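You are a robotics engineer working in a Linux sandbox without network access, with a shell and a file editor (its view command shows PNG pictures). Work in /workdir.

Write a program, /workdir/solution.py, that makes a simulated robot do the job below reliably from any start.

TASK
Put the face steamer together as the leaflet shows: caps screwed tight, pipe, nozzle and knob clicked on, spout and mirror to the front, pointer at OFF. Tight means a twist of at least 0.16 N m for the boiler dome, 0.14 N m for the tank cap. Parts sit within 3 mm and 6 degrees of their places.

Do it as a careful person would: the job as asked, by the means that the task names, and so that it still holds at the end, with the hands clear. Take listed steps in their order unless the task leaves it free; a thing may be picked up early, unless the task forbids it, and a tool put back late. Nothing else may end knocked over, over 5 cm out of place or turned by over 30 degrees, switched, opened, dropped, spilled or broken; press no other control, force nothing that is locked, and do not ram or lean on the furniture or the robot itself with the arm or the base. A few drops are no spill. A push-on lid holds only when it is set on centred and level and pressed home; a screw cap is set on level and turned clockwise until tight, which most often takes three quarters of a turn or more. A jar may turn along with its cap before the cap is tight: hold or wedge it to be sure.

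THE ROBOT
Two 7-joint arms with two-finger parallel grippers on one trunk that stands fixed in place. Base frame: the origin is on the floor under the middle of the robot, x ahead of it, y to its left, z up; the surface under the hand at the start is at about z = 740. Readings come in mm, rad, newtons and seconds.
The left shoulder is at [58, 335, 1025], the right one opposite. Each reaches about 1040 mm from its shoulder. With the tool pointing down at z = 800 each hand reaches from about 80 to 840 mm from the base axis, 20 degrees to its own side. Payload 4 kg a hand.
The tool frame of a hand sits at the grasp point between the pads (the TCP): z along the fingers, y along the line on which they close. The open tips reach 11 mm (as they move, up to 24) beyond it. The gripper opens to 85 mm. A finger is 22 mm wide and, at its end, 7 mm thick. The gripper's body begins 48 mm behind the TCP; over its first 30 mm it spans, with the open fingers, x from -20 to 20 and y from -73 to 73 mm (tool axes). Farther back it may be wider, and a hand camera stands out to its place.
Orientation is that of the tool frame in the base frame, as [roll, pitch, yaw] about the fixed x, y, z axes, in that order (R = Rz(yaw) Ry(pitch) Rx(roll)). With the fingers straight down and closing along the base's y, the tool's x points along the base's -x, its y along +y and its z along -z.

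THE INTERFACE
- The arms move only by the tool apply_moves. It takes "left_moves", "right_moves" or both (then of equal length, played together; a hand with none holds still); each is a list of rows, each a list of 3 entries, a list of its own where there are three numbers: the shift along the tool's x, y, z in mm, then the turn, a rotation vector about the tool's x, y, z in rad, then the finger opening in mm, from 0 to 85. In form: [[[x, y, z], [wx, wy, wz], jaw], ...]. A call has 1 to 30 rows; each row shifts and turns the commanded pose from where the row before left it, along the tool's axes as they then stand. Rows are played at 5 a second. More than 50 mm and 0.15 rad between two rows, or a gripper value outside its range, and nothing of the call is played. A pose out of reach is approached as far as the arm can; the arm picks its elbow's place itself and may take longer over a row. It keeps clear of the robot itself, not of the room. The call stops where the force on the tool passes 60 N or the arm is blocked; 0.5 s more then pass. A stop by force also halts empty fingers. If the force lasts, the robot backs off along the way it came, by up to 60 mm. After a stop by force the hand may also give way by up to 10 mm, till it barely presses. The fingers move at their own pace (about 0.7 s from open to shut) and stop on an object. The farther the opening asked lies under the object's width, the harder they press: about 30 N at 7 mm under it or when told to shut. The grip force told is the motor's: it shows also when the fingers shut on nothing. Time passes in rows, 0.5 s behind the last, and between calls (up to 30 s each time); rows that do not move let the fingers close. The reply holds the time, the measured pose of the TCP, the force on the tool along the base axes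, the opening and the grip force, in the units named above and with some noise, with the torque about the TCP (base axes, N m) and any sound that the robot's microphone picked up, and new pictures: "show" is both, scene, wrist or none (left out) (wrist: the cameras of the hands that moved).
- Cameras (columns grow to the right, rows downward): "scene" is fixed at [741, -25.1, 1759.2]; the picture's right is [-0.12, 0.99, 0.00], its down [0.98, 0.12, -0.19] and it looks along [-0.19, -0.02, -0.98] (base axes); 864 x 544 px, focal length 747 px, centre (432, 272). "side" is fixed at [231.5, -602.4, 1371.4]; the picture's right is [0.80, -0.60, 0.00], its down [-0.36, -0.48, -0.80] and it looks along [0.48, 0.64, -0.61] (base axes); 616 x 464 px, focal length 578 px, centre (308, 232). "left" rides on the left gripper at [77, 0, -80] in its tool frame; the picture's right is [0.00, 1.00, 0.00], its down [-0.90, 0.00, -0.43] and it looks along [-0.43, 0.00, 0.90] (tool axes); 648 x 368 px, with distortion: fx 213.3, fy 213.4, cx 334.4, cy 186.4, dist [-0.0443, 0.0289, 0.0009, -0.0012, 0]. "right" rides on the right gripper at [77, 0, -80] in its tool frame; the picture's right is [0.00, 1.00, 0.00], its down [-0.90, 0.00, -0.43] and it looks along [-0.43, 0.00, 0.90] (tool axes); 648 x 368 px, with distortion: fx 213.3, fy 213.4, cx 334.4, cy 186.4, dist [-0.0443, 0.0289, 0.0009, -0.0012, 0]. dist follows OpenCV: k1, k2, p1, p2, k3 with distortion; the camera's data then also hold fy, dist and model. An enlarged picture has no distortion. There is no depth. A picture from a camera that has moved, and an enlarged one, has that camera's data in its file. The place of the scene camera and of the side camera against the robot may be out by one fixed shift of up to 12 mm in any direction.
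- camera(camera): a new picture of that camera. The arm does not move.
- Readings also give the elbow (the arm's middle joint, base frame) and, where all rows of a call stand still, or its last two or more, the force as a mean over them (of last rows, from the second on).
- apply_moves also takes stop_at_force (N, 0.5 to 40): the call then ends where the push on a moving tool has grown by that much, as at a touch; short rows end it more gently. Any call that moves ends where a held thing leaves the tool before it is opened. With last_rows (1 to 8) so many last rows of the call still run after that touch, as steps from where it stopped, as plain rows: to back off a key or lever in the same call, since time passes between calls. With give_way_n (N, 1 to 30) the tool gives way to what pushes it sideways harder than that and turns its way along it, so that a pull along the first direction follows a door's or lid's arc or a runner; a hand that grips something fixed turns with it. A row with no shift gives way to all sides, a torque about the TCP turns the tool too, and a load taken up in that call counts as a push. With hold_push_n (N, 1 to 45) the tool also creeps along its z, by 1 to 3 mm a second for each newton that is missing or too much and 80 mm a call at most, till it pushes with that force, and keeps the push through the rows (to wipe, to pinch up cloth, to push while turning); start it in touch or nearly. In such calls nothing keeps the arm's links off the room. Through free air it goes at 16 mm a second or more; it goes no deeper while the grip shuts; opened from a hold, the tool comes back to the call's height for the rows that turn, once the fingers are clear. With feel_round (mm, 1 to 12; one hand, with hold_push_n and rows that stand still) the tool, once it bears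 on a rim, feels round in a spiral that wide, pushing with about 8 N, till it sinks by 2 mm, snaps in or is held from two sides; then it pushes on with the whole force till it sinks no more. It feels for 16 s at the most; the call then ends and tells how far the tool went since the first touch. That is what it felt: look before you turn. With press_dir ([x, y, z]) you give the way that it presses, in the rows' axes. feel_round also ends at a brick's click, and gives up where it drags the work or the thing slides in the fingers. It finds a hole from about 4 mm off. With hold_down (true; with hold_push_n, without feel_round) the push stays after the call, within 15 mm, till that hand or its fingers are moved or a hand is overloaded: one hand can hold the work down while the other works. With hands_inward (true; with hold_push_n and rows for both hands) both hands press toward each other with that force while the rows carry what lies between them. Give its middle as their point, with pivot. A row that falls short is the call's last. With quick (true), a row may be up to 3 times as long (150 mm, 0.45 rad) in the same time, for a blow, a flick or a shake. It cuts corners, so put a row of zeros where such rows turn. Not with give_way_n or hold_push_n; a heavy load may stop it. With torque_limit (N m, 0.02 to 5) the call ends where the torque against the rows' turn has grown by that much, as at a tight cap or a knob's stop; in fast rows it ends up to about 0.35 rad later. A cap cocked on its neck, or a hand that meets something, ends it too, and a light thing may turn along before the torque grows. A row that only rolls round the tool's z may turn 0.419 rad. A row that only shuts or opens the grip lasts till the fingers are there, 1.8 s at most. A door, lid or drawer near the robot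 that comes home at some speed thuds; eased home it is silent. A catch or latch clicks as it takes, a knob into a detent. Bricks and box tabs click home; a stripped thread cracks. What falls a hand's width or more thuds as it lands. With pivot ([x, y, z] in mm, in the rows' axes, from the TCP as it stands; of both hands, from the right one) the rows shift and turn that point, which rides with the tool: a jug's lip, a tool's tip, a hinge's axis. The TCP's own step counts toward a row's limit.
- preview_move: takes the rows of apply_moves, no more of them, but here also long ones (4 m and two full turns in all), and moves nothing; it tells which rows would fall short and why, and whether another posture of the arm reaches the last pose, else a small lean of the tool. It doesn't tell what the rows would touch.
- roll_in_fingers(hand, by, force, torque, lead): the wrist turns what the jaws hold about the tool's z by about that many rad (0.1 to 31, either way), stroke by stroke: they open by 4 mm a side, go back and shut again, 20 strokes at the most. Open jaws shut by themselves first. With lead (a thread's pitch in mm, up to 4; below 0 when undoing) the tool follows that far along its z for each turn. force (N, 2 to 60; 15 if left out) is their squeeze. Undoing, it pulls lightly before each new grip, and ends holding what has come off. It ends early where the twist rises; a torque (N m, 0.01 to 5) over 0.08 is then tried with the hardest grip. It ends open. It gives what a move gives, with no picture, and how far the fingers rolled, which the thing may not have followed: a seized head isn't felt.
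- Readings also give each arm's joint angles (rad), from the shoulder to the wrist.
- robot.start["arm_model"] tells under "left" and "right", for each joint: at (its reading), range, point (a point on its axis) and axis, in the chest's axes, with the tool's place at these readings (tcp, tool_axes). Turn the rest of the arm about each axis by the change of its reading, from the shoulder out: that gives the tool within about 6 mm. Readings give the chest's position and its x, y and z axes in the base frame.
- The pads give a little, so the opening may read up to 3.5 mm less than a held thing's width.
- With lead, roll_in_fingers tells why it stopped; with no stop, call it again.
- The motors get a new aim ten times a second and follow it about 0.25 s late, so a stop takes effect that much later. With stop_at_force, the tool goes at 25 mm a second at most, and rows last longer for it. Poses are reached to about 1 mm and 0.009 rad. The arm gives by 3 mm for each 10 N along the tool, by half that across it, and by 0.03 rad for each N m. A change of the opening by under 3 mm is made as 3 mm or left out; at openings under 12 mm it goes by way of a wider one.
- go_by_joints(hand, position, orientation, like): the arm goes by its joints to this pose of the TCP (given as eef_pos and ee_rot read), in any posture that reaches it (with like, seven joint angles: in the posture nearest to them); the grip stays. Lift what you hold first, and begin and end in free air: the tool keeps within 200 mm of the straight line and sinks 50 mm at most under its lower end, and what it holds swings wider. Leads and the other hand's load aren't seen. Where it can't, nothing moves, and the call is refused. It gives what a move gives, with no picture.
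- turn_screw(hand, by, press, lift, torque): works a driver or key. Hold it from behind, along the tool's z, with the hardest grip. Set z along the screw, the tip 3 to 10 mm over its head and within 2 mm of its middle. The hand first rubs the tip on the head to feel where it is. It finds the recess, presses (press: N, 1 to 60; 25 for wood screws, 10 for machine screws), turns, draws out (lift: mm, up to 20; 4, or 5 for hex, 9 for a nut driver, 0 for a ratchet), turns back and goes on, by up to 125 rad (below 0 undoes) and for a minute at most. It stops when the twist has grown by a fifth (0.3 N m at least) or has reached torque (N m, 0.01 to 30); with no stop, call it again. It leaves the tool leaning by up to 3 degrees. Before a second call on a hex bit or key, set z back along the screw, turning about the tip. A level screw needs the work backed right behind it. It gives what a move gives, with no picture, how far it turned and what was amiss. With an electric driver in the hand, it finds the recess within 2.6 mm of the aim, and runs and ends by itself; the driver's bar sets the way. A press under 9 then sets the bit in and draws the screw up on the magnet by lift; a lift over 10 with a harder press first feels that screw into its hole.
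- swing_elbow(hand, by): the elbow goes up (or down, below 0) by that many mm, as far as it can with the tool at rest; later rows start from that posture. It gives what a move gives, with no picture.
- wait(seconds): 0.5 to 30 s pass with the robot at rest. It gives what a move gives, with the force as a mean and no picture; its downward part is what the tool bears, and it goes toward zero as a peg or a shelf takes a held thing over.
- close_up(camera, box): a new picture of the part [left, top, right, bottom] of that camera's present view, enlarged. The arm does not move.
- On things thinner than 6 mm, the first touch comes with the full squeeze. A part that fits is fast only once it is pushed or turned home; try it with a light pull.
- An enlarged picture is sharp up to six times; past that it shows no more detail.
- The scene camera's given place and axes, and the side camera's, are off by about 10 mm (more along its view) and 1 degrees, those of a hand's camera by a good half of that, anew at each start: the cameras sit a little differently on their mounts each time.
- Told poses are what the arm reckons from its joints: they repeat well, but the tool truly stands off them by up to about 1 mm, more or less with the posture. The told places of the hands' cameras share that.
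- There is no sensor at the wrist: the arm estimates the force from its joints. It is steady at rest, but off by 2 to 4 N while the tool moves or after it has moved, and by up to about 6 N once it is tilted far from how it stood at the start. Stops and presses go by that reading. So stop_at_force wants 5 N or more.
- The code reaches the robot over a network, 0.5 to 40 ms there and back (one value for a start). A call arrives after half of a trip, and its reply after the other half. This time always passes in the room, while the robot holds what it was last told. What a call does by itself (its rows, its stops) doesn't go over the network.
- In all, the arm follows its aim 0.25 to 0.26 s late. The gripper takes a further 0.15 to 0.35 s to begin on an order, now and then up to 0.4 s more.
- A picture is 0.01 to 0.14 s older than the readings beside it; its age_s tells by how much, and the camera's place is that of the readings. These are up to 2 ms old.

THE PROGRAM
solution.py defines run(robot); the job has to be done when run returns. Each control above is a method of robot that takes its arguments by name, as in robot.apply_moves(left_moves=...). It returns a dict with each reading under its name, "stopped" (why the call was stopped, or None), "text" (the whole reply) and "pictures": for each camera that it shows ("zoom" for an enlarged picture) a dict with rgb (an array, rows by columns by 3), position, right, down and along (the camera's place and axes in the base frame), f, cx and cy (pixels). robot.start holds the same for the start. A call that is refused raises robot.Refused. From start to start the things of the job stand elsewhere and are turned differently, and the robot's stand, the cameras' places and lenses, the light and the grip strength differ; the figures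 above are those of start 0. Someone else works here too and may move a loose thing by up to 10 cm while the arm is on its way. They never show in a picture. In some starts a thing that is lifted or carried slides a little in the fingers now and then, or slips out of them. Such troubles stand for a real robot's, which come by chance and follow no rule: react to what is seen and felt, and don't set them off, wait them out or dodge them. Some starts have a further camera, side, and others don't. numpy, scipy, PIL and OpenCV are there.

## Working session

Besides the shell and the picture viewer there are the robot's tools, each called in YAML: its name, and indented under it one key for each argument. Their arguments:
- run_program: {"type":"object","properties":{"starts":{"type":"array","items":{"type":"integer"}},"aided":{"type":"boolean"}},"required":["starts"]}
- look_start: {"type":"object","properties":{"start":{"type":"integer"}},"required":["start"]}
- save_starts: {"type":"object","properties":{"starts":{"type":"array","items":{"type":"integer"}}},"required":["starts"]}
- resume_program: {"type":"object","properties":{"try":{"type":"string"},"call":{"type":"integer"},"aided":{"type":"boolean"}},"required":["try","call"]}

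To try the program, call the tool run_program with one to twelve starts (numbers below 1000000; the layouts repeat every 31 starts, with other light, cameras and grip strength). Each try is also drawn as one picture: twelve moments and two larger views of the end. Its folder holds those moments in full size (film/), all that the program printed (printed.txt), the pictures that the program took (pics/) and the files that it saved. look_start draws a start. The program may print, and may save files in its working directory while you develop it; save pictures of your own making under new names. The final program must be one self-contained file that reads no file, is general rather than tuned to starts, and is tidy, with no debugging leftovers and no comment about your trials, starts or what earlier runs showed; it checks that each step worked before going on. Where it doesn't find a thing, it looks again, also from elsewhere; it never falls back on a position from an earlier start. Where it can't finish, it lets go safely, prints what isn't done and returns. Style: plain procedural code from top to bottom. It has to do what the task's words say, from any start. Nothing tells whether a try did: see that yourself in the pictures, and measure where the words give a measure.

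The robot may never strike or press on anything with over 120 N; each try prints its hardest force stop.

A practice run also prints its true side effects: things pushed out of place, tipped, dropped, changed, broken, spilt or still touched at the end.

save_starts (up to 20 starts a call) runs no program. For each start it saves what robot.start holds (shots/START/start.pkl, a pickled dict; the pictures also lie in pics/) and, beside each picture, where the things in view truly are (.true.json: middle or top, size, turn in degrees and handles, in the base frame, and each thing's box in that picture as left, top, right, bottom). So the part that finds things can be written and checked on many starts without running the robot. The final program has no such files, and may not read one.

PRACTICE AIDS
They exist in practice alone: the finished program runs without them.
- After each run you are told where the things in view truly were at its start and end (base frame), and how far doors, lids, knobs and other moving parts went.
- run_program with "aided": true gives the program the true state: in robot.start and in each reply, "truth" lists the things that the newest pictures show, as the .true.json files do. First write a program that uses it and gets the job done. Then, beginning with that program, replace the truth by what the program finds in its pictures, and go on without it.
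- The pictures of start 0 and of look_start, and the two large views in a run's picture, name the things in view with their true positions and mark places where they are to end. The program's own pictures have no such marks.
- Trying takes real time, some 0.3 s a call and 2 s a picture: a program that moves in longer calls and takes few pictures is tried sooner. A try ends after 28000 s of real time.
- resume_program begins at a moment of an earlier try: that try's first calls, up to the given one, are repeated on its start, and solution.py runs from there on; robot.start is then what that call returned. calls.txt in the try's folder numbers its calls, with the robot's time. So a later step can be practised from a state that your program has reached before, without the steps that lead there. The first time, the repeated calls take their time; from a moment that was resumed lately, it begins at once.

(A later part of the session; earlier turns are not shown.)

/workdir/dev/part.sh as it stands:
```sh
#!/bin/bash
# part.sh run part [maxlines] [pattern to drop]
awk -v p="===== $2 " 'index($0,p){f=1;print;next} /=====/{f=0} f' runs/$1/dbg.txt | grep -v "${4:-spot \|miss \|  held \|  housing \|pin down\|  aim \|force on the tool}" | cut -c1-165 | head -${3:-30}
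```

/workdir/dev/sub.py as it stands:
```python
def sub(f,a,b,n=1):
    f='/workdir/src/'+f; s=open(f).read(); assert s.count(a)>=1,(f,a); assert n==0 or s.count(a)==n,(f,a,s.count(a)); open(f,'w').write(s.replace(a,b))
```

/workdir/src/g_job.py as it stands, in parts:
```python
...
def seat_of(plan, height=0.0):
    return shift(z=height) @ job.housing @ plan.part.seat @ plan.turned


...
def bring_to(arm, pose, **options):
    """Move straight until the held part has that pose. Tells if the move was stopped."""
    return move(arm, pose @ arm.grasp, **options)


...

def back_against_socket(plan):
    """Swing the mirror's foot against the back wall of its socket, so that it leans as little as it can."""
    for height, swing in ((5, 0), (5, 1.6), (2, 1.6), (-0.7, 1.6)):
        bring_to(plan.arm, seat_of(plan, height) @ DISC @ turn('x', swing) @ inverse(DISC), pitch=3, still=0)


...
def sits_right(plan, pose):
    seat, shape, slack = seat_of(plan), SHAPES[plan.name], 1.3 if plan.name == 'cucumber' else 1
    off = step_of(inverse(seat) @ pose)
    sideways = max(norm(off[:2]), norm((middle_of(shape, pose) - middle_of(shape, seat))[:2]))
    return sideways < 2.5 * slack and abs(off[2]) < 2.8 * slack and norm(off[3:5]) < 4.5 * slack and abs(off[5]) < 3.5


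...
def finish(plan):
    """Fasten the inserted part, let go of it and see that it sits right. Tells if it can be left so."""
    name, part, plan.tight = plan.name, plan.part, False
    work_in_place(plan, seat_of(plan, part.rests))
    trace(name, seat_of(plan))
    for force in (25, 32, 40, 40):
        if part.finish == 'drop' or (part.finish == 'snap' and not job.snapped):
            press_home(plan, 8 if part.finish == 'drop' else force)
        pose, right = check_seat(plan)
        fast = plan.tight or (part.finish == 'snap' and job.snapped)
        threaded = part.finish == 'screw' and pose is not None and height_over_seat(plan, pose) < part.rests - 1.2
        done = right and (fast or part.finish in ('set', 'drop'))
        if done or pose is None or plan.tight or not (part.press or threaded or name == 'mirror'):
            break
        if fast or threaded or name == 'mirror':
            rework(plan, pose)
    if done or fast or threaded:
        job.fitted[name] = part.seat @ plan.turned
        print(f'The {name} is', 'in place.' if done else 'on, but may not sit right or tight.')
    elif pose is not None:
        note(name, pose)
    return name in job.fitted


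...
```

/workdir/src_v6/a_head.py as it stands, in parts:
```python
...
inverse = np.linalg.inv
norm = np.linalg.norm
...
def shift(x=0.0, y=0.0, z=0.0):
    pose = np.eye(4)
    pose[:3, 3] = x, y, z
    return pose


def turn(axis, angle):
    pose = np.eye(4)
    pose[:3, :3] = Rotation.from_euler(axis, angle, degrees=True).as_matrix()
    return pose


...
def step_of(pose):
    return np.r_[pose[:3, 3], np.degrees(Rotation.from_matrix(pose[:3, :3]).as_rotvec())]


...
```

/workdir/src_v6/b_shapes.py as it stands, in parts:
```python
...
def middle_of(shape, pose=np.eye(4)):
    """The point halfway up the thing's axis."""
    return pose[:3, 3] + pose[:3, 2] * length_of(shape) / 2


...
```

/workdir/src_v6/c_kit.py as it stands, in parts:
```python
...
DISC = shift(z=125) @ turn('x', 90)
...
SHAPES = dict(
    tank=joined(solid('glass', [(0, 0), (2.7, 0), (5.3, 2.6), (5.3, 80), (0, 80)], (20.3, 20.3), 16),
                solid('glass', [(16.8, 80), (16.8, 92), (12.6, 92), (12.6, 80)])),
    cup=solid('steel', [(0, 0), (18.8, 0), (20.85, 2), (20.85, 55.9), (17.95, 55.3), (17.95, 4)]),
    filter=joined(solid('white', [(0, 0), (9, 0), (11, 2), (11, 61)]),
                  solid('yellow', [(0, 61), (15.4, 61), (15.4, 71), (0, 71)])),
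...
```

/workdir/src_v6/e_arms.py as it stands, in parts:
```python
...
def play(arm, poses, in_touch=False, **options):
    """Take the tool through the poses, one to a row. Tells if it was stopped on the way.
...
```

```bash
cd /workdir; cat src/a_head.py src/c_kit.py src/e_arms.py
```

```text
"""Assemble the face steamer in the order of its leaflet.

Lengths are in mm and angles in degrees. Poses are 4 x 4 matrices; a part's frame stands in
the middle of its foot with z up. Things are located by fitting the edges of their shapes
to camera pictures.
"""
from itertools import product
from types import SimpleNamespace as Record

import cv2
import numpy as np
from scipy.optimize import least_squares
from scipy.spatial.transform import Rotation

inverse = np.linalg.inv
norm = np.linalg.norm


# ------------------------------------------------------------------------------------ poses

def shift(x=0.0, y=0.0, z=0.0):
    pose = np.eye(4)
    pose[:3, 3] = x, y, z
    return pose


def turn(axis, angle):
    pose = np.eye(4)
    pose[:3, :3] = Rotation.from_euler(axis, angle, degrees=True).as_matrix()
    return pose


def turns(angles):
    return np.array([turn('z', angle) for angle in angles])


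def nudge(step):
    """The pose(s) for step(s) made of a shift and a rotation vector."""
    step = np.asarray(step, float)
    pose = np.zeros(step.shape[:-1] + (4, 4))
    pose[..., :3, :3] = Rotation.from_rotvec(np.radians(step[..., 3:])).as_matrix()
    pose[..., :3, 3] = step[..., :3]
    pose[..., 3, 3] = 1
    return pose


def step_of(pose):
    return np.r_[pose[:3, 3], np.degrees(Rotation.from_matrix(pose[:3, :3]).as_rotvec())]


def place(pose, points):
    return points @ np.swapaxes(pose[..., :3, :3], -1, -2) + pose[..., None, :3, 3]


def unit(vectors):
    return vectors / np.maximum(norm(vectors, axis=-1, keepdims=True), 1e-9)


def wrap(angle):
    return (angle + 180) % 360 - 180


def yaw_of(pose):
    return np.degrees(np.arctan2(pose[1, 0], pose[0, 0]))


def tilt_of(pose):
    return np.degrees(np.arccos(np.clip(pose[2, 2], -1, 1)))


def gap(a, b):
    """The horizontal distance between two poses."""
    return norm(a[:2, 3] - b[:2, 3])


# ---------------------------------------------------------------------------------- the kit

def rounded(r, z, dr, dz):
    """Profile points of a quarter ellipse from (r, z) to (r - dr, z + dz)."""
    return [(r - dr + dr * np.cos(a), z + dz * np.sin(a)) for a in np.linspace(0, np.pi / 2, 6)]


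TABLE, TRAY_FLOOR, DECK = 740, 4, 52
TANK_AT, BOILER_AT, KNOB_AT = shift(55, 22), shift(-52, 15), shift(-58, -50)
VIAL_AT, BATTERY_AT, MIRROR_AT = shift(0, -46), shift(60, -46), shift(2, 60)
SPOUT = shift(z=24.8) @ turn('x', 72)
DISC = shift(z=125) @ turn('x', 90)

TRAY = solid('blue', [(14, 0), (14, 12), (10, 12), (10, TRAY_FLOOR), (0, TRAY_FLOOR)], (106, 131), 16, spacing=6)
HOUSING = joined(
    solid('white', [(22.4, 0)] + rounded(22.4, DECK - 4, 4, 4) + [(0, DECK)], (82.6, 52.6), 32, spacing=4),
    solid('copper', [(25.4, DECK), (25.4, 63.5), (21.6, 63.5), (21.6, 26)], pose=BOILER_AT),
    solid('steel', [(4, DECK), (4, 61), (3, 62), (0, 62)], sides=16, pose=KNOB_AT),
    *[patch('black', size, at @ shift(z=DECK)) for size, at in (
        ((52.8, 52.8), TANK_AT), ((46.8, 18.8), BATTERY_AT), ((10.6, 6.6), MIRROR_AT), ((20.4,), VIAL_AT))])
SHAPES = dict(
    tank=joined(solid('glass', [(0, 0), (2.7, 0), (5.3, 2.6), (5.3, 80), (0, 80)], (20.3, 20.3), 16),
                solid('glass', [(16.8, 80), (16.8, 92), (12.6, 92), (12.6, 80)])),
    cup=solid('steel', [(0, 0), (18.8, 0), (20.85, 2), (20.85, 55.9), (17.95, 55.3), (17.95, 4)]),
    filter=joined(solid('white', [(0, 0), (9, 0), (11, 2), (11, 61)]),
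                  solid('yellow', [(0, 61), (15.4, 61), (15.4, 71), (0, 71)])),
    ring=solid('orange', [(22.1, 0), (25.5, 0), (25.5, 8.1), (22.2, 8.1), (21.6, 7.5), (21.6, 0.5), (22.1, 0)]),
    basket=solid('teal', [(0, 0), (15.7, 0), (17.2, 1.5), (17.2, 20.5), (21, 20.5), (21, 30.9), (15.6, 30.9),
                          (14.1, 29.5), (14.1, 4)]),
    cucumber=joined(solid('green', [(10, 0), (11.4, 0.3), (11.9, 1.3), (11.9, 38.7), (11.4, 39.7), (10, 40)]),
                    patch('pale', [20], shift(z=40)), patch('pale', [20], turn('x', 180))),
    cap=solid('teal', [(0, 24), (17.6, 24), (17.6, 0), (22.2, 0), (22.2, 26.5), (20.7, 28), (0, 28)]),
    dome=joined(solid('white', [(26.4, 50), (26.4, 0), (30, 0), (30, 56), (27, 62.8), (15.4, 62.8), (15.4, 77.5), (13.9, 79),
                                (10.85, 79), (10.85, 59)]), solid('copper', [(30.2, 3.4), (30.2, 10.9)])),
    knob=joined(solid('teal', [(4.4, 10), (4.4, 0.5), (14, 0.5), (14, 15.6), (12.5, 17.1), (0, 17.1)]),
                patch('white', (12.5, 2.9), shift(6.1, 0, 17.85))),
    vial=joined(solid('brown', [(0, 0), (8.7, 0), (9.7, 1), (9.7, 33.8), (7.4, 35.4)]),
                solid('black', [(7.4, 35.4), (7.4, 47), (6.4, 48), (0, 48)])),
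    battery=joined(solid('black', [(0, 0), (0.1, 0), (1.5, 1.5), (1.5, 54.8), (0.3, 56), (0, 56)], (21.2, 7.35), 16),
                   *[edgeless(patch('lettering', (30, 9), side @ shift(0, -8.9, 44.5) @ turn('x', 90)))
                     for side in turns((0, 180))]),
    pipe=solid('copper', [(16, 30), (16, 0), (19.8, 0), (19.8, 39.9), (12.9, 39.9), (12.9, 52.5), (11.4, 54), (8.85, 54),
                          (8.85, 20)]),
    nozzle=joined(solid('white', [(13.5, 15), (13.5, 0), (21, 0)] + rounded(21, 33.8, 13.2, 9.3) + [(0, 43.1)]),
                  solid('teal', [(10.9, 12), (13.9, 37.9), (12.9, 38.9), (10.5, 38.9)], pose=SPOUT),
                  patch('black', [21], SPOUT @ shift(z=38.9))),
    mirror=joined(block('shiny', (9.5, 5.6, 97)), patch('shiny', [51.8], DISC @ shift(z=4.4)),
                  solid('teal', [(0, -5), (28, -5), (29, -4), (29, 3.3), (28, 4.3), (25.9, 4.3)], pose=DISC)))


def kit_part(seat, entry, width, zone, symmetry=0, spins=(0,), **special):
    """What the robot needs to know about a part besides its shape.

    seat      its place on the housing
    entry     how far above that place it can first touch its seat
    width     its width between the pads, and zone the heights at which they may touch it
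    symmetry  the turn after which it is the same again (0: round)
    spins     the turns of the tool against the part at which it can be gripped, but for that symmetry
    round     whether its outline is round, and reversible whether it may go in upside down
    leans     the angles from the vertical at which the tool can take it
    slants    the angles from the horizontal at which the fingers can close on it
    offset    how far from its axis it is gripped
    squeeze   how far under its width the jaws are told to close
    play      how far it may slide and turn in the fingers
    stands    its height over the tray, and lies the tilts at which it can be left on the table
    likeness  the least score of a true sighting
    finish    whether it is only set in, dropped on, screwed or snapped
    rests     how far above its place it may come to rest before that
    press     the opening of the fingers that press it home, and the height at which they touch it
    """
    usual = dict(leans=(0, 8, 15, 22, 30, -12, -22), slants=(0,), offset=0, squeeze=8,
                 play=(2, 0.3, 3.5, 0.4, 4, 0.5), stands=0, lies=(0, 90, 180), likeness=0.2, finish='set', rests=0,
                 press=None, round=symmetry == 0, reversible=False)
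    return Record(seat=seat, entry=entry, width=width, zone=zone, symmetry=symmetry, spins=spins, **{**usual, **special})


# In the order of the leaflet. The housing's front is its -y side, and OFF lies along its x.
PARTS = dict(
    cup=kit_part(BOILER_AT @ shift(z=26), 37.5, 41.8, (40, 56), likeness=0.24),
    tank=kit_part(TANK_AT @ shift(z=32), 20, 51.6, (52, 80), 90, likeness=0.15),
    filter=kit_part(TANK_AT @ shift(z=63.5), 60.5, 31, (61.7, 71)),
    ring=kit_part(BOILER_AT @ shift(z=64), 18, 6.4, (2.8, 8), leans=(0,), offset=23, squeeze=6.4,
                  play=(1.5, 1, 1.5, 5, 5, 0.5), stands=7.5, finish='drop', rests=15.7, press=(45, 8.1), reversible=True),
    basket=kit_part(BOILER_AT @ shift(z=61.7), 20.5, 42, (21.3, 31), likeness=0.25),
    cucumber=kit_part(BOILER_AT @ shift(z=66), 27, 24, (28.5, 38.5), squeeze=2, likeness=0.17, reversible=True),
    dome=kit_part(BOILER_AT @ shift(z=52.7), 53.5, 60, (32, 56), finish='screw', rests=4.5),
    cap=kit_part(TANK_AT @ shift(z=112), 23, 44.6, (6, 26), likeness=0.25, finish='screw', rests=4.5),
    knob=kit_part(KNOB_AT @ shift(z=52.2), 10, 28, (3.5, 16), 360, range(0, 360, 10), round=True,
                  play=(2, 0.3, 3, 0.4, 4, 4), likeness=0.16, finish='snap', rests=3, press=(0, 17.8)),
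    vial=kit_part(VIAL_AT @ shift(z=32), 20, 19.6, (22, 34), likeness=0.15),
    battery=kit_part(BATTERY_AT @ shift(z=26), 26, 45.6, (32, 55), 180, (90,)),
    pipe=kit_part(BOILER_AT @ shift(z=115.8), 16, 39.8, (14, 40), likeness=0.17, finish='snap', rests=6,
                  press=(29, 39.9)),
    nozzle=kit_part(BOILER_AT @ shift(z=155.8), 14, 42, (10, 34), 360,
                    [side + aside for side in (90, 270) for aside in range(-24, 25, 8)],
                    play=(2, 0.3, 3, 0.4, 4, 4), lies=(0, 90), finish='snap', rests=6, press=(0, 43.1)),
    mirror=kit_part(MIRROR_AT @ shift(z=32), 20, 58, (113, 137), 360, (90, 270), play=(2, 0.3, 3, 1.5, 3, 1.5),
                    leans=(0, 8, 15, -8, -15, -22), slants=(0, 10, 18, 25, 32, -10, -20, -32), lies=(90,),
                    likeness=0.17))

# --------------------------------------------------------------------------------- the arms

DOWN = np.diag([-1.0, 1, -1, 1])
job = Record()


def call(control, **arguments):
    reply = getattr(job.robot, control)(**arguments)
    job.readings.update(reply)
    for line in reply['text'].splitlines():
        if line.startswith('heard'):
            job.snapped = (job.snapped or 'snap' in line or 'click' in line) and 'pop' not in line
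    debug_reply(control, reply)  #D
    return reply


def tool_pose(arm):
    return shift(*job.readings[arm.name + '_eef_pos']) @ turn('xyz', np.degrees(job.readings[arm.name + '_ee_rot']))


def grip_width(arm):
    return job.readings[arm.name + '_grip_width']


def make_arm(name, side):
    start = job.robot.start
    model, picture = start['arm_model'][name], start['pictures'][name]
    shoulder, elbow, wrist = np.array(model['point'])[[1, 3, 5]]
    arm = Record(name=name, side=side, opening=85, held=None, grasp=None, width=0, parked=False, failed=[],
                 mount=np.eye(4), white=None, shoulder=start['chest position'] + shoulder @ start['chest axes'],
                 upper=norm(elbow - shoulder), fore=norm(wrist - elbow), hand=norm(model['tcp'] - wrist))
    arm.aim, arm.lens = tool_pose(arm), make_view(picture)
    arm.eye = inverse(tool_pose(arm)) @ arm.lens.told
    return arm


def to_wrist(arm, tools):
    return tools[..., :3, 3] - arm.hand * tools[..., :3, 2] - arm.shoulder


def spare_reach(arm, tools):
    """By how much the arm could stretch farther than these poses ask."""
    return arm.upper + arm.fore - norm(to_wrist(arm, tools), axis=-1)


def forearm(arm, tools):
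    """The direction of the forearm, with the elbow up."""
    line = to_wrist(arm, tools)
    far, line = norm(line, axis=-1, keepdims=True), unit(line)
    cosine = np.clip((far ** 2 + arm.fore ** 2 - arm.upper ** 2) / (2 * far * arm.fore), -1, 1)
    return cosine * line - np.sqrt(1 - cosine ** 2) * unit([0, 0, 1] - line * line[..., 2:])


def wrist_bend(arm, tools):
    return np.degrees(np.arccos(np.clip((forearm(arm, tools) * tools[..., :3, 2]).sum(axis=-1), -1, 1)))


def winding(arm, tools):
    """How far the last joint is from the end of its range that it works near."""
    along, across = tools[..., :3, 2], tools[..., :3, 1]
    hinge = np.cross(forearm(arm, tools), along)
    angle = np.arctan2((np.cross(across, hinge) * along).sum(-1), (across * hinge).sum(-1))
    return (arm.side * np.degrees(angle) + 70) % 360 - 70


def tip_reach(opening):
    """How far the fingertips stand beyond the tool's origin."""
    return np.sqrt(57.15 ** 2 - (opening / 2 - 4.9) ** 2) - 32


def hand_points(opening):
    """Points on the outside of the fingers, the gripper's body and the camera."""
    points = []
    for back in (0, 8, 16, 24, 32, 40, 50, 60, 70, 85):
        outer = min(opening / 2 + np.interp(back, [0, 8, 30, 85], [7, 12, 12, 57]), 60 + 0.15 * opening)
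        half = np.interp(back, [0, 8, 35, 50], [9, 11, 11, 20])
        points += [(x, side * y, tip_reach(opening) - back) for x in (-half, 0, half) for side in (-1, 1)
                   for y in np.linspace(opening / 2 + 1, outer, 2 + (back > 35))]
    points += [(45 * np.cos(a), 45 * np.sin(a), z) for a in np.arange(0, 6.2, 0.35) for z in (-80, -120)]
    points += [(50 * np.cos(a), 50 * np.sin(a), z) for a in np.arange(0, 6.2, 0.52) for z in (-165, -215, -265, -315)]
    points += [(x, y, z) for x, z in ((58, -82), (72, -74), (86, -68), (100, -66), (110, -85)) for y in range(-27, 28, 9)]
    return np.array(points)


def finger_shape(opening):
    """A rough shape of the fingers, for telling what they hide from the camera."""
    end = tip_reach(opening)
    return joined(*[block('black', size, shift(0, side * (opening / 2 + y), z), spacing=30) for side in (-1, 1)
                    for size, y, z in (((23, 8, 40), 4.3, end - 39.5), ((26, 20, 52), 12, end - 60),
                                       ((40, 45, 30), 25, -70))])


def between(arm, start, goal, pitch, degrees):
    """Evenly spaced poses from start to goal that do not wind the last joint past its end."""
    def split(tool):
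        yaw = np.degrees(np.arctan2(-tool[0, 1], tool[1, 1]))
        return yaw, turn('z', -yaw) @ shift(*-tool[:3, 3]) @ tool

    (yaw, tilt), (last_yaw, last_tilt) = split(start), split(goal)
    unwound = arm.side * (winding(arm, goal) - winding(arm, start))
    swing, lean = unwound + wrap(last_yaw - yaw - unwound), step_of(last_tilt @ inverse(tilt))
    way = goal[:3, 3] - start[:3, 3]
    count = int(max(norm(way) / pitch, (abs(swing) + norm(lean)) / degrees)) + 1
    return np.array([shift(*start[:3, 3] + s * way) @ turn('z', yaw + s * swing) @ nudge(s * lean) @ tilt
                     for s in np.linspace(0, 1, count + 1)])


def play(arm, poses, in_touch=False, **options):
    """Take the tool through the poses, one to a row. Tells if it was stopped on the way.

    A tool in touch stands off its aim, so its rows start from that aim and not from the readings.
    """
    steps = [step_of(inverse(a) @ b) for a, b in zip([arm.aim if in_touch else tool_pose(arm), *poses], poses)]
    rows = [[step[:3].tolist(), np.radians(step[3:]).tolist(), float(arm.opening)] for step in steps]
    for first in range(0, len(rows), 30):
        if call('apply_moves', **{arm.name + '_moves': rows[first:first + 30]}, **options)['stopped']:
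            arm.aim = tool_pose(arm)
            return True
    arm.aim = poses[-1]
    return False


def move(arm, goal, pitch=20, still=2, in_touch=False, **options):
    """A straight move, followed by rows in which the arm comes to rest. Tells if it was stopped."""
    poses = between(arm, arm.aim if in_touch else tool_pose(arm), goal, pitch, 6)[1:]
    return play(arm, [*poses] + [goal] * still, in_touch, **options)


def set_opening(arm, opening):
    arm.opening = np.clip(opening, 0, 85)
    play(arm, [arm.aim], in_touch=True)


# ------------------------------------------------------------------------ keeping clear

MAP_CORNER, MAP_SIZE = np.array([100, -750]), np.array([900, 1500])


def fitted_poses():
    return {name: job.housing @ seat for name, seat in job.fitted.items()}


def things(without=None):
    """Shape and pose of all that is known to stand on the table."""
    parts = [(SHAPES[name], pose) for name, pose in {**job.loose, **fitted_poses()}.items() if name != without]
    return [(HOUSING, job.housing)] + [(TRAY, tray) for tray in job.trays] + parts


def height_maps(without, margins):
    """The height of the things on the table, grown sideways by each of the margins."""
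    faces = np.concatenate([place(pose, shape['faces'][shape['normals'] @ pose[2, :3] > 0.05])
                            for shape, pose in things(without)])
    heights, tops = np.full(MAP_SIZE, TABLE, np.float32), faces[:, :, 2].max(axis=1)
    corners = np.round(faces[:, :, 1::-1] - MAP_CORNER[::-1]).astype(np.int32)
    for k in np.argsort(tops):
        cv2.fillConvexPoly(heights, corners[k], float(tops[k]))
    return {margin: cv2.dilate(heights, cv2.getStructuringElement(cv2.MORPH_ELLIPSE, (2 * margin + 1,) * 2))
            for margin in margins}


def dips(heights, points):
    """How deep the points dip into a height map."""
    cells = np.clip(np.round(points[..., :2] - MAP_CORNER).astype(int), 0, MAP_SIZE - 1)
    return heights[cells[..., 0], cells[..., 1]] - points[..., 2]


def lift_needed(arm, tools):
    """By how much each of the tool poses must be raised for the hand and its load to keep well clear."""
    body = hand_points(arm.opening)
    if arm.held:
        load = place(inverse(arm.grasp), SHAPES[arm.held]['points'][::7])
        body = np.vstack([body, load, load + [0, 0, 18]])
    return np.maximum(dips(height_maps(arm.held, [13])[13], place(tools, body)).max(axis=-1) + 12, 0)


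def table_top(spots):
    return np.full(len(spots), float(TABLE))


def ground(spots):
    """The height of the table, of a tray's floor or of the housing's deck at each of the spots."""
    heights = table_top(spots)
    for pose, half, top in [(tray, (118, 143), TRAY_FLOOR) for tray in job.trays] + [(job.housing, (105, 75), DECK)]:
        heights[(abs((spots[:, :2] - pose[:2, 3]) @ pose[:2, :2]) < half).all(axis=1)] = TABLE + top
    return heights


def route(arm, goal):
    """Tool poses up from where it is, over all that is in the way, and down to the goal."""
    start, routes = tool_pose(arm), []
    for bow in (0, 30, -30, 70, 130, 200):
        path = between(arm, start, goal, 9, 2.5)
        inward = unit(arm.shoulder[:2] - path[:, :2, 3])
        path[:, :2, 3] += inward * bow * np.sin(np.linspace(0, np.pi, len(path)))[:, None]
        needed = path[:, 2, 3] + lift_needed(arm, path)
        needed = np.minimum(np.maximum.accumulate(needed), np.maximum.accumulate(needed[::-1])[::-1])
        run = np.r_[0, np.cumsum(norm(np.diff(path[:, :2, 3], axis=0), axis=1))]
        path[:, 2, 3] = (needed - 0.8 * abs(run[:, None] - run)).max(axis=1)
        short = max(0, 4 - spare_reach(arm, path).min())
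        routes.append((50 * short + abs(bow) + path[:, 2, 3].max() / 2, path))
        if not short:
            break
    path = min(routes, key=lambda entry: entry[0])[1]
    corners = [start, path[0], *path[:-1:3], path[-1], path[-1], goal]
    return [pose for a, b in zip(corners, corners[1:]) for pose in between(arm, a, b, 42, 8)[1:]] + [goal] * 2


def travel(arm, goal):
    """Go to the goal by a free route, with the other arm out of the way. Tells if it arrived."""
    for other in job.arms:
        if other is not arm:
            park(other)
    arm.parked = False
    stopped = play(arm, route(arm, goal))
    miss = step_of(inverse(goal) @ tool_pose(arm))
    debug_miss(arm, miss)  #D
    return not stopped and norm(miss[:3]) < 5 and norm(miss[3:]) < 2.5


def over(tool, opening, height, way=np.array([0, 0, 1])):
    """The tool raised that way, if need be, until its lowest point is at that height."""
    return shift(*way / way[2] * max(0, height - place(tool, hand_points(opening))[:, 2].min())) @ tool


def parking_pose(arm):
    return shift(350, arm.side * 380, TABLE + 260) @ turn('z', arm.side * 50) @ DOWN


def park(arm):
    for _ in range(3):
        if not arm.parked:
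            arm.opening = arm.opening if arm.held else 85
            arm.parked = not play(arm, route(arm, parking_pose(arm)))


def unwind(arm):
    """Bring the arm to its parking pose in the posture that the planning counts on."""
    pose = parking_pose(arm)
    for lift in (0, 60):
        try:
            call('go_by_joints', hand=arm.name, position=(pose[:3, 3] + [0, 0, lift]).tolist(),
                 orientation=Rotation.from_matrix(pose[:3, :3]).as_euler('xyz').tolist(),
                 like=[-0.3, 0.1, -0.3, 1.9, 0.1, 1.1, 2.3])
            break
        except job.robot.Refused:
            continue
    set_opening(arm, 85)
    arm.parked = True
```

```bash
cd /workdir; grep -h "check " runs/02[56]_start*/dbg.txt | head -0; for d in runs/02[56]_start*; do echo $d; dev/part.sh $(basename $d) mirror 200 2>/dev/null | grep "check " ; done
```

```text
runs/025_start217
[468 879]   check 0.53/0.57 [ 0.18 -0.83 -0.09 -2.4   0.    0.18] [ 0.31 -1.5  -0.3  -2.77 -0.07  0.16] 
runs/025_start218
[379 660]   check 0.39/0.44 [-0.05  0.34 -0.09  2.76  0.23 -0.34] [ 0.36  1.15 -0.32  3.2   0.01 -0.32] 
[383 670]   check 0.43/0.45 [ 0.71  0.09 -0.63  2.43 -0.33  0.18] [ 1.43 -0.14 -0.49  2.4  -0.62  0.04] 
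[385 674]   check 0.38/0.38 [ 0.07 -0.37 -0.94  2.21  0.19 -0.77] [ 0.11 -0.58 -0.95  2.13  0.17 -0.87] 
[387 678]   check 0.38/0.40 [ 0.17 -0.56 -0.46  2.36  0.06 -0.07] [ 0.37 -0.91 -0.37  2.31 -0.04 -0.04] 
[399 699]   check 0.34/0.35 [-0.02  0.33 -0.24 -0.1  -2.18  0.38] [ 0.45  0.69 -0.43  0.09 -2.42  0.41] 
[403 709]   check 0.40/0.43 [ 0.48  0.35 -0.25 -0.16 -2.48  0.77] [ 1.06  0.13 -0.59 -0.51 -2.89  0.89] 
[405 714]   check 0.39/0.42 [ 0.03 -0.38 -0.22 -0.25 -2.13 -0.49] [ 0.37 -1.18 -0.57 -0.91 -2.3  -0.08] 
[407 717]   check 0.36/0.38 [ 0.11 -0.03 -0.17 -0.03 -2.22  0.77] [ 0.53 -0.43  0.13 -0.03 -2.43  0.61] 
[419 738]   check 0.39/0.43 [-0.09  0.29 -0.25  2.8   0.21 -0.33] [ 0.26  1.02 -0.46  3.2   0.02 -0.31] 
[423 748]   check 0.42/0.45 [ 0.69  0.07 -0.72  2.35 -0.39  0.11] [ 1.38 -0.11 -0.68  2.3  -0.69  0.05] 
[425 752]   check 0.37/0.38 [ 0.12 -0.34 -0.94  2.22  0.16 -0.73] [ 0.21 -0.5  -0.99  2.14  0.12 -0.86] 
[427 755]   check 0.39/0.40 [ 0.19 -0.56 -0.39  2.4   0.06 -0.08] [ 0.44 -0.86 -0.24  2.41 -0.06  0.  ] 
[439 777]   check 0.36/0.37 [ 0.06  0.31 -0.26  0.42  0.13 -0.14] [ 0.25  0.53 -0.38  0.53  0.03 -0.12] 
runs/025_start219
[393 697]   check 0.57/0.58 [ 0.55 -0.61 -0.25  2.15 -0.1   0.07] [ 1.14 -0.8  -0.22  2.08 -0.37  0.04] 
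[396 702]   check 0.53/0.54 [ 0.36 -0.45 -0.57  2.2  -0.09  0.07] [ 0.75 -0.62 -0.58  2.12 -0.27  0.04] 
[398 706]   check 0.43/0.43 [-0.   -0.36 -0.43  2.25  0.24 -0.18] [-0.2  -0.69 -0.27  2.17  0.26 -0.14] 
[400 709]   check 0.47/0.48 [-0.37 -0.5  -0.38  2.2   0.26 -0.  ] [-0.78 -0.75 -0.28  2.12  0.45  0.06] 
[411 724]   check 0.58/0.63 [ 0.55 -1.04  0.13 -2.46 -0.05  0.22] [ 0.97 -1.59  0.04 -2.74 -0.26  0.14] 
runs/025_start220
[432 724]   check 0.28/0.29 [ 0.04  0.5   0.21  1.79  0.03 -0.07] [ 0.44  0.81  0.38  1.89 -0.14 -0.02] 
runs/025_start221
[377 685]   check 0.28/0.29 [ 0.08  0.57 -0.34 -0.75  0.09  0.47] [ 0.43  0.86 -0.44 -0.62 -0.08  0.48] 
runs/025_start222
[430 780]   check 0.57/0.59 [ 0.38 -0.54 -0.28  0.11 -0.29  1.13] [ 0.73 -0.82 -0.32 -0.03 -0.46  1.08] 
runs/025_start223
[390 688]   check 0.55/0.43 [ 0.21 -0.71 -0.46  1.93  0.02  0.03] [ 0.42 -0.93  0.07  1.96 -0.08 -0.14] 
[393 692]   check 0.57/0.59 [ 0.3  -0.58 -0.67  2.02 -0.05  0.02] [ 0.76 -0.79 -0.74  1.91 -0.27  0.01] 
[395 696]   check 0.34/0.35 [-0.01 -0.66 -0.22  1.97  0.14 -0.31] [-0.31 -1.19  1.92  2.13 -0.73 -0.03] 
[397 700]   check 0.49/0.47 [-0.4  -0.59 -0.26  2.02  0.31  0.1 ] [-0.89 -0.93 -0.18  1.93  0.51  0.09] 
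[408 715]   check 0.57/0.59 [-0.1  -1.   -0.25 -0.08  0.    0.13] [-0.31 -1.43 -0.35 -0.28  0.1   0.12] 
runs/025_start224
[424 737]   check 0.54/0.57 [ 0.3  -0.5  -0.48 -0.07  0.01  0.58] [ 0.81 -0.8  -0.63 -0.24 -0.24  0.56] 
runs/025_start225
[439 780]   check 0.30/0.29 [-0.22  0.84  0.18  2.16  0.1  -0.15] [-0.08  1.3   0.04  2.39  0.03  0.01] 
runs/025_start226
[396 672]   check 0.58/0.61 [ 0.42 -0.73 -0.11 -1.56 -0.01  0.05] [ 0.81 -1.21 -0.25 -1.81 -0.21  0.  ] 
runs/025_start227
[416 801]   check 0.49/0.54 [ 0.36 -0.77 -0.24 -1.75 -0.01  0.16] [ 0.78 -1.47 -0.47 -2.13 -0.22  0.12] 
runs/025_start228
[435 722]   check 0.28/0.29 [-0.15  0.7  -0.49  0.76 -0.12  0.46] [ 0.    0.98 -0.82  0.92 -0.22  0.48] 
runs/026_start229
[407 686]   check 0.36/0.36 [-0.07  0.44 -0.27 -1.82 -0.1   0.37] [-0.07  0.51 -0.23 -1.79 -0.1   0.39] 
[411 696]   check 0.52/0.58 [-0.17 -0.88 -0.2  -2.19 -0.01  0.61] [-0.05 -1.7  -0.47 -2.66 -0.09  0.5 ] 
runs/026_start230
[403 675]   check 0.35/0.36 [ 0.04  0.54 -0.02  0.5   0.1   0.72] [ 0.28  0.83 -0.08  0.64 -0.02  0.74] 
runs/026_start231
[397 701]   check 0.58/0.60 [ 0.53 -0.51 -0.43  0.02 -0.1   0.15] [ 1.01 -0.74 -0.49 -0.1  -0.32  0.12] 
runs/026_start232
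[443 816]   check 0.35/0.41 [0.07 0.59 0.22 2.44 0.23 0.39] [ 0.68  1.45  0.08  2.88 -0.06  0.31] 
runs/026_start233
[399 676]   check 0.59/0.59 [ 0.24 -0.53 -0.58  2.33 -0.1   0.33] [ 0.54 -0.66 -0.61  2.27 -0.24  0.32] 
[402 680]   check 0.58/0.59 [-0.15 -0.54 -0.68  2.26  0.07  0.19] [-0.31 -0.67 -0.75  2.18  0.14  0.2 ] 
[404 684]   check 0.37/0.37 [ 0.01 -0.39 -0.34  2.36  0.12 -0.3 ] [-0.01 -0.65 -0.21  2.28  0.06 -0.24] 
[406 688]   check 0.41/0.40 [-0.02 -0.36 -0.68  2.34  0.15 -0.13] [-0.29 -0.58 -0.82  2.21  0.3  -0.15] 
[417 704]   check 0.58/0.60 [ 0.31 -0.6  -0.28 -0.02 -0.02  0.15] [ 0.64 -0.89 -0.38 -0.17 -0.18  0.13] 
runs/026_start234
[402 688]   check 0.27/0.29 [ 0.24  0.58 -0.07  0.39  0.13  0.6 ] [ 0.88  0.85 -0.06  0.5  -0.17  0.65] 
runs/026_start235
[393 672]   check 0.58/0.60 [ 0.23 -0.65 -0.55 -0.12 -0.02  0.08] [ 0.34 -0.94 -0.68 -0.27 -0.07  0.06] 
runs/026_start236
[418 703]   check 0.43/0.48 [ 0.23  0.14 -0.12  2.76  0.17 -0.21] [ 0.49  0.96 -0.38  3.23  0.03 -0.24] 
[422 712]   check 0.57/0.57 [-0.02 -0.57 -0.38  2.34  0.13 -0.  ] [-0.06 -0.69 -0.31  2.32  0.15  0.02] 
[424 716]   check 0.34/0.34 [ 0.    0.46 -0.18  2.86  0.25  0.37] [-0.32  0.13  9.5   2.97 -4.99  0.33] 
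[426 720]   check 0.26/0.26 [ 0.05 -0.3  -0.84  2.34  0.52 -0.33] [ 0.02 -0.34 -1.42  2.12  0.84 -0.48] 
[437 738]   check 0.45/0.50 [ 0.09  0.17  0.06  2.71  0.25 -0.15] [ 0.32  1.01 -0.17  3.19  0.12 -0.18] 
[441 747]   check 0.57/0.57 [-0.09 -0.64 -0.3   2.33  0.11  0.06] [-0.14 -0.78 -0.18  2.31  0.13  0.07] 
[443 752]   check 0.37/0.35 [ 0.    0.4  -0.2   2.83  0.26  0.31] [-0.36  0.07  8.91  2.93 -4.95  0.43] 
[445 755]   check 0.26/0.27 [ 0.05 -0.3  -0.78  2.35  0.47 -0.36] [ 0.01 -0.35 -1.37  2.12  0.8  -0.51] 
[456 775]   check 0.31/0.31 [ 0.38  0.3  -0.29 -1.9   0.04 -0.05] [ 0.59  0.43 -0.29 -1.84 -0.06 -0.07] 
[460 784]   check 0.51/0.57 [-0.18 -0.93  0.17 -2.38  0.14  0.08] [-0.37 -1.71 -0.04 -2.81  0.23  0.12] 
runs/026_start248
[406 684]   check 0.52/0.55 [ 0.16 -0.92 -0.23 -0.18 -0.01  0.76] [ 0.43 -1.41 -0.39 -0.44 -0.15  0.73] 
runs/026_start249
[393 670]   check 0.53/0.59 [-0.02 -0.86 -0.2  -2.33 -0.21  0.38] [ 0.29 -1.72 -0.44 -2.79 -0.38  0.35] 
runs/026_start250
[409 695]   check 0.55/0.59 [ 0.29 -0.83 -0.2  -1.45  0.    0.21] [ 0.66 -1.29 -0.29 -1.68 -0.17  0.17] 
runs/026_start251
[485 836]   check 0.28/0.29 [ 0.01  0.89 -0.13  0.31  0.04  0.29] [ 0.3   1.25 -0.22  0.48 -0.1   0.28] 
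```

```bash
cd /workdir; cp -r src src_v7; cat > /tmp/ed.py <<'EOF'
exec(open('dev/sub.py').read())
sub('g_job.py', '''def back_against_socket(plan):
    """Swing the mirror's foot against the back wall of its socket, so that it leans as little as it can."""
    for height, swing in ((5, 0), (5, 1.6), (2, 1.6), (-0.7, 1.6)):
        bring_to(plan.arm, seat_of(plan, height) @ DISC @ turn('x', swing) @ inverse(DISC), pitch=3, still=0)
''', '''def stand_upright(plan):
    """Set the mirror's foot against the front wall of its socket and ease the grip, so that it does not tip."""
    arm = plan.arm
    bring_to(arm, seat_of(plan, 4), pitch=3, still=0)
    play(arm, [seat_of(plan, 4 - 5.2 * s) @ shift(y=-0.7 * s) @ DISC @ turn('x', -2 * s) @ inverse(DISC) @ arm.grasp
               for s in np.linspace(0, 1, 7)[1:]])
    arm.opening = plan.width + 0.7
    play(arm, [arm.aim] * 5, in_touch=True)
''')
sub('g_job.py', "            back_against_socket(plan)\n", "            stand_upright(plan)\n")
sub('g_job.py', '''    seat, shape, slack = seat_of(plan), SHAPES[plan.name], 1.3 if plan.name == 'cucumber' else 1
    off = step_of(inverse(seat) @ pose)
    sideways = max(norm(off[:2]), norm((middle_of(shape, pose) - middle_of(shape, seat))[:2]))
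    return sideways < 2.5 * slack and abs(off[2]) < 2.8 * slack and norm(off[3:5]) < 4.5 * slack and abs(off[5]) < 3.5
''', '''    seat, shape = seat_of(plan), SHAPES[plan.name]
    off = step_of(inverse(seat) @ pose)
    sideways = max(norm(off[:2]), norm((middle_of(shape, pose) - middle_of(shape, seat))[:2]))
    return np.less([sideways, abs(off[2]), norm(off[3:5]), abs(off[5])], plan.part.limits).all()
''')
sub('g_job.py', "for force in (25, 32, 40, 40):", "for force in (25, 32, 40, 40, 40, 40):")
sub('c_kit.py', '''    press     the opening of the fingers that press it home, and the height at which they touch it
''', '''    press     the opening of the fingers that press it home, and the height at which they touch it
    limits    how far off its place it may be seen: sideways, in height, in tilt and in turn
''')
sub('c_kit.py', "press=None, round=symmetry == 0, reversible=False)", "press=None, limits=(2.5, 2.8, 4.5, 3.5), round=symmetry == 0, reversible=False)")
sub('c_kit.py', "(28.5, 38.5), squeeze=2, likeness=0.17, reversible=True),", "(28.5, 38.5), squeeze=2, likeness=0.17,\n                      limits=(3.25, 3.6, 5.8, 3.5), reversible=True),")
sub('c_kit.py', "lies=(90,),\n                    likeness=0.17))", "lies=(90,),\n                    likeness=0.17, limits=(2.5, 2.8, 1.7, 3.5)))")
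EOF
python3 /tmp/ed.py && python3 dev/build.py && grep -n "back_against" -r src; cat src/z_debug.py; ls runs | tail -30
```

```text
1801 lines

import pickle, time, traceback
np.set_printoptions(precision=2, suppress=True, linewidth=200)
def debug_heat(name, heat): cv2.imwrite('heat_%d_%s.png' % (DBG.calls, name), (heat * 255).astype(np.uint8))
def debug_plan(plan):
    t = plan.source @ plan.grasp; e = (plan.stage if plan.stage is not None else seat_of(plan)); p = e @ plan.grasp
    debug('plan', plan.name, plan.arm.name, 'cost %.1f w %.1f' % (plan.cost, plan.width), 'lean', plan.lean, 'tilt %.0f->%.0f' % (tilt_of(plan.source), tilt_of(e)),
          'tool %.0f/%.0f->%.0f/%.0f' % (np.degrees(np.arcsin(t[2, 0])), np.degrees(np.arcsin(t[2, 1])), np.degrees(np.arcsin(p[2, 0])), np.degrees(np.arcsin(p[2, 1]))),
          'wind %.0f->%.0f bend %.0f->%.0f' % (winding(plan.arm, t), winding(plan.arm, p), wrist_bend(plan.arm, t), wrist_bend(plan.arm, p)), 'staged' if plan.stage is not None else 'swivel' * int(plan.swivels))
def debug_screw(plan):
    return ''
    call('camera', camera='scene'); t = DBG.truth.get(plan.name, {})
    return 'yaw %s %s housing %s %s' % (t.get('yaw'), t.get('centre'), DBG.truth['housing']['yaw'], DBG.truth['housing']['centre'])
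DBG = Record(out=open('dbg.txt', 'w'), calls=0, views=[], truth={}, states={}, t0=time.time(), cpu=time.process_time(), joints=[], scene=None)
OLD = dict(cucumber='chunk', nozzle='head', filter='cartridge', battery='pack')
def debug(*a):
    a = ['%.2f' % x if isinstance(x, (float, np.floating)) else x for x in a]
    _print('[%d %.0f]' % (DBG.calls, job.readings['time']), *a, file=DBG.out, flush=True)
_print = print
def print(*a):
    debug(*a); t = ' '.join(map(str, a))
    if 'in place' not in t: _print(t[-600:])
def debug_reply(control, reply):
    DBG.calls += 1
    if job.readings['time'] > 2600: raise RuntimeError('time cap')
    if control == 'apply_moves':
        for a in job.arms: DBG.joints.append((a.name, tool_pose(a), reply[a.name + '_joint angles'], reply[a.name + '_elbow']))
    if control == 'camera' and DBG.scene is None and 'scene' in reply['pictures']: p = reply['pictures']['scene']; DBG.scene = {**p, 'rgb': cv2.imencode('.jpg', p['rgb'], [cv2.IMWRITE_JPEG_QUALITY, 95])[1]}
    for t in reply.get('truth', []): DBG.truth[t['name'].split()[-1]] = t
    extra = [l.split('; the commanded')[0] for l in reply['text'].split('\n') if any(k in l for k in ('heard', 'stopped', 'reach', 'short'))]
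    if extra: debug('   !', ' | '.join(extra)[:260])
def debug_miss(arm, miss):
    if norm(miss[:3]) > 1 or norm(miss[3:]) > .5: debug('   miss', miss, job.readings[arm.name + '_joint angles'])
def debug_view(arm, view, picture):
    view.log = dict(call=DBG.calls, pic={k: v for k, v in picture.items() if k != 'rgb'}, png=cv2.imencode('.png', picture['rgb'])[1], mount=arm.mount, white=arm.white, hand=arm.name, tool=tool_pose(arm), w=grip_width(arm), fits=[], truth=dict(DBG.truth),
                    housing=job.housing, loose=dict(job.loose), fitted=dict(job.fitted), trays=list(job.trays), held=arm.held, grasp=arm.grasp)
    DBG.views.append(view.log)
def debug_fit(view, name, shape, pose, others, quality):
    e = outline(view, shape, pose, others)
    if len(e.points) < 5: return
    f, s = match_edges(view, e, pose, 2); px = project(view, pose, e.points)
    view.log['fits'].append((name, pose, quality, px.astype(np.float32), (s > .4) & (norm(f - px, axis=1) < 1)))
def truth_error(name, pose):
    t = DBG.truth.get(OLD.get(name, name))
    if not t: return ''
    p = SHAPES[name]['points']; c = place(pose, ((p.min(0) + p.max(0)) / 2)[None])[0]
    return 'true-est %s tilt %s/%.0f yaw %.0f' % ((t['centre'] - c).round(1), t.get('tilt'), tilt_of(pose), wrap(t['yaw'] - yaw_of(pose)) if PARTS[name].symmetry else 0)
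def debug_state(name):
    debug('=====', name, 'real %.0f cpu %.0f' % (time.time() - DBG.t0, time.process_time() - DBG.cpu))
    DBG.states[name] = pickle.dumps(dict(calls=DBG.calls, job={k: v for k, v in vars(job).items() if k not in ('robot', 'readings', 'arms', 'scene')}, arms=[{k: v for k, v in vars(a).items() if k != 'lens'} for a in job.arms]))
def debug_resume():
    if RESUME is None: return False
    s, pic, pose = pickle.loads(RESUME); s = pickle.loads(s); DBG.calls = s['calls']; vars(job).update(s['job'])
    job.scene = make_view({**pic, 'rgb': cv2.imdecode(pic['rgb'], 1)}); job.scene.pose = pose
    for a, b in zip(job.arms, s['arms']): vars(a).update(b); a.aim = tool_pose(a)
    return True
def debug_end():
    debug('end', 'real %.0f cpu %.0f' % (time.time() - DBG.t0, time.process_time() - DBG.cpu))
    pickle.dump(dict(views=DBG.views, states=DBG.states, joints=DBG.joints, scene=(DBG.scene, getattr(getattr(job, 'scene', None), 'pose', None))), open('log.pkl', 'wb'))
_run = run
def run(robot):
    if RESUME is not None and 'pictures' not in robot.start or not all(h in robot.start.get('pictures', {}) for h in ('left', 'right')):
        robot.start['pictures'] = {h: robot.camera(camera=h)['pictures'][h] for h in ('left', 'right')}
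    if 'arm_model' not in robot.start: robot.start['arm_model'] = ARM_MODEL
    try: _run(robot)
    except Exception:
        print(traceback.format_exc()); debug_end()
026_start229
026_start230
026_start231
026_start232
026_start233
026_start234
026_start235
026_start236
026_start248
026_start249
026_start250
026_start251
027_start219
027_start220
027_start225
027_start229
027_start232
027_start236
027_start249
028_start219
028_start225
028_start229
028_start232
028_start236
028_start249
029_start219
029_start225
029_start229
029_start236
029_start249
```

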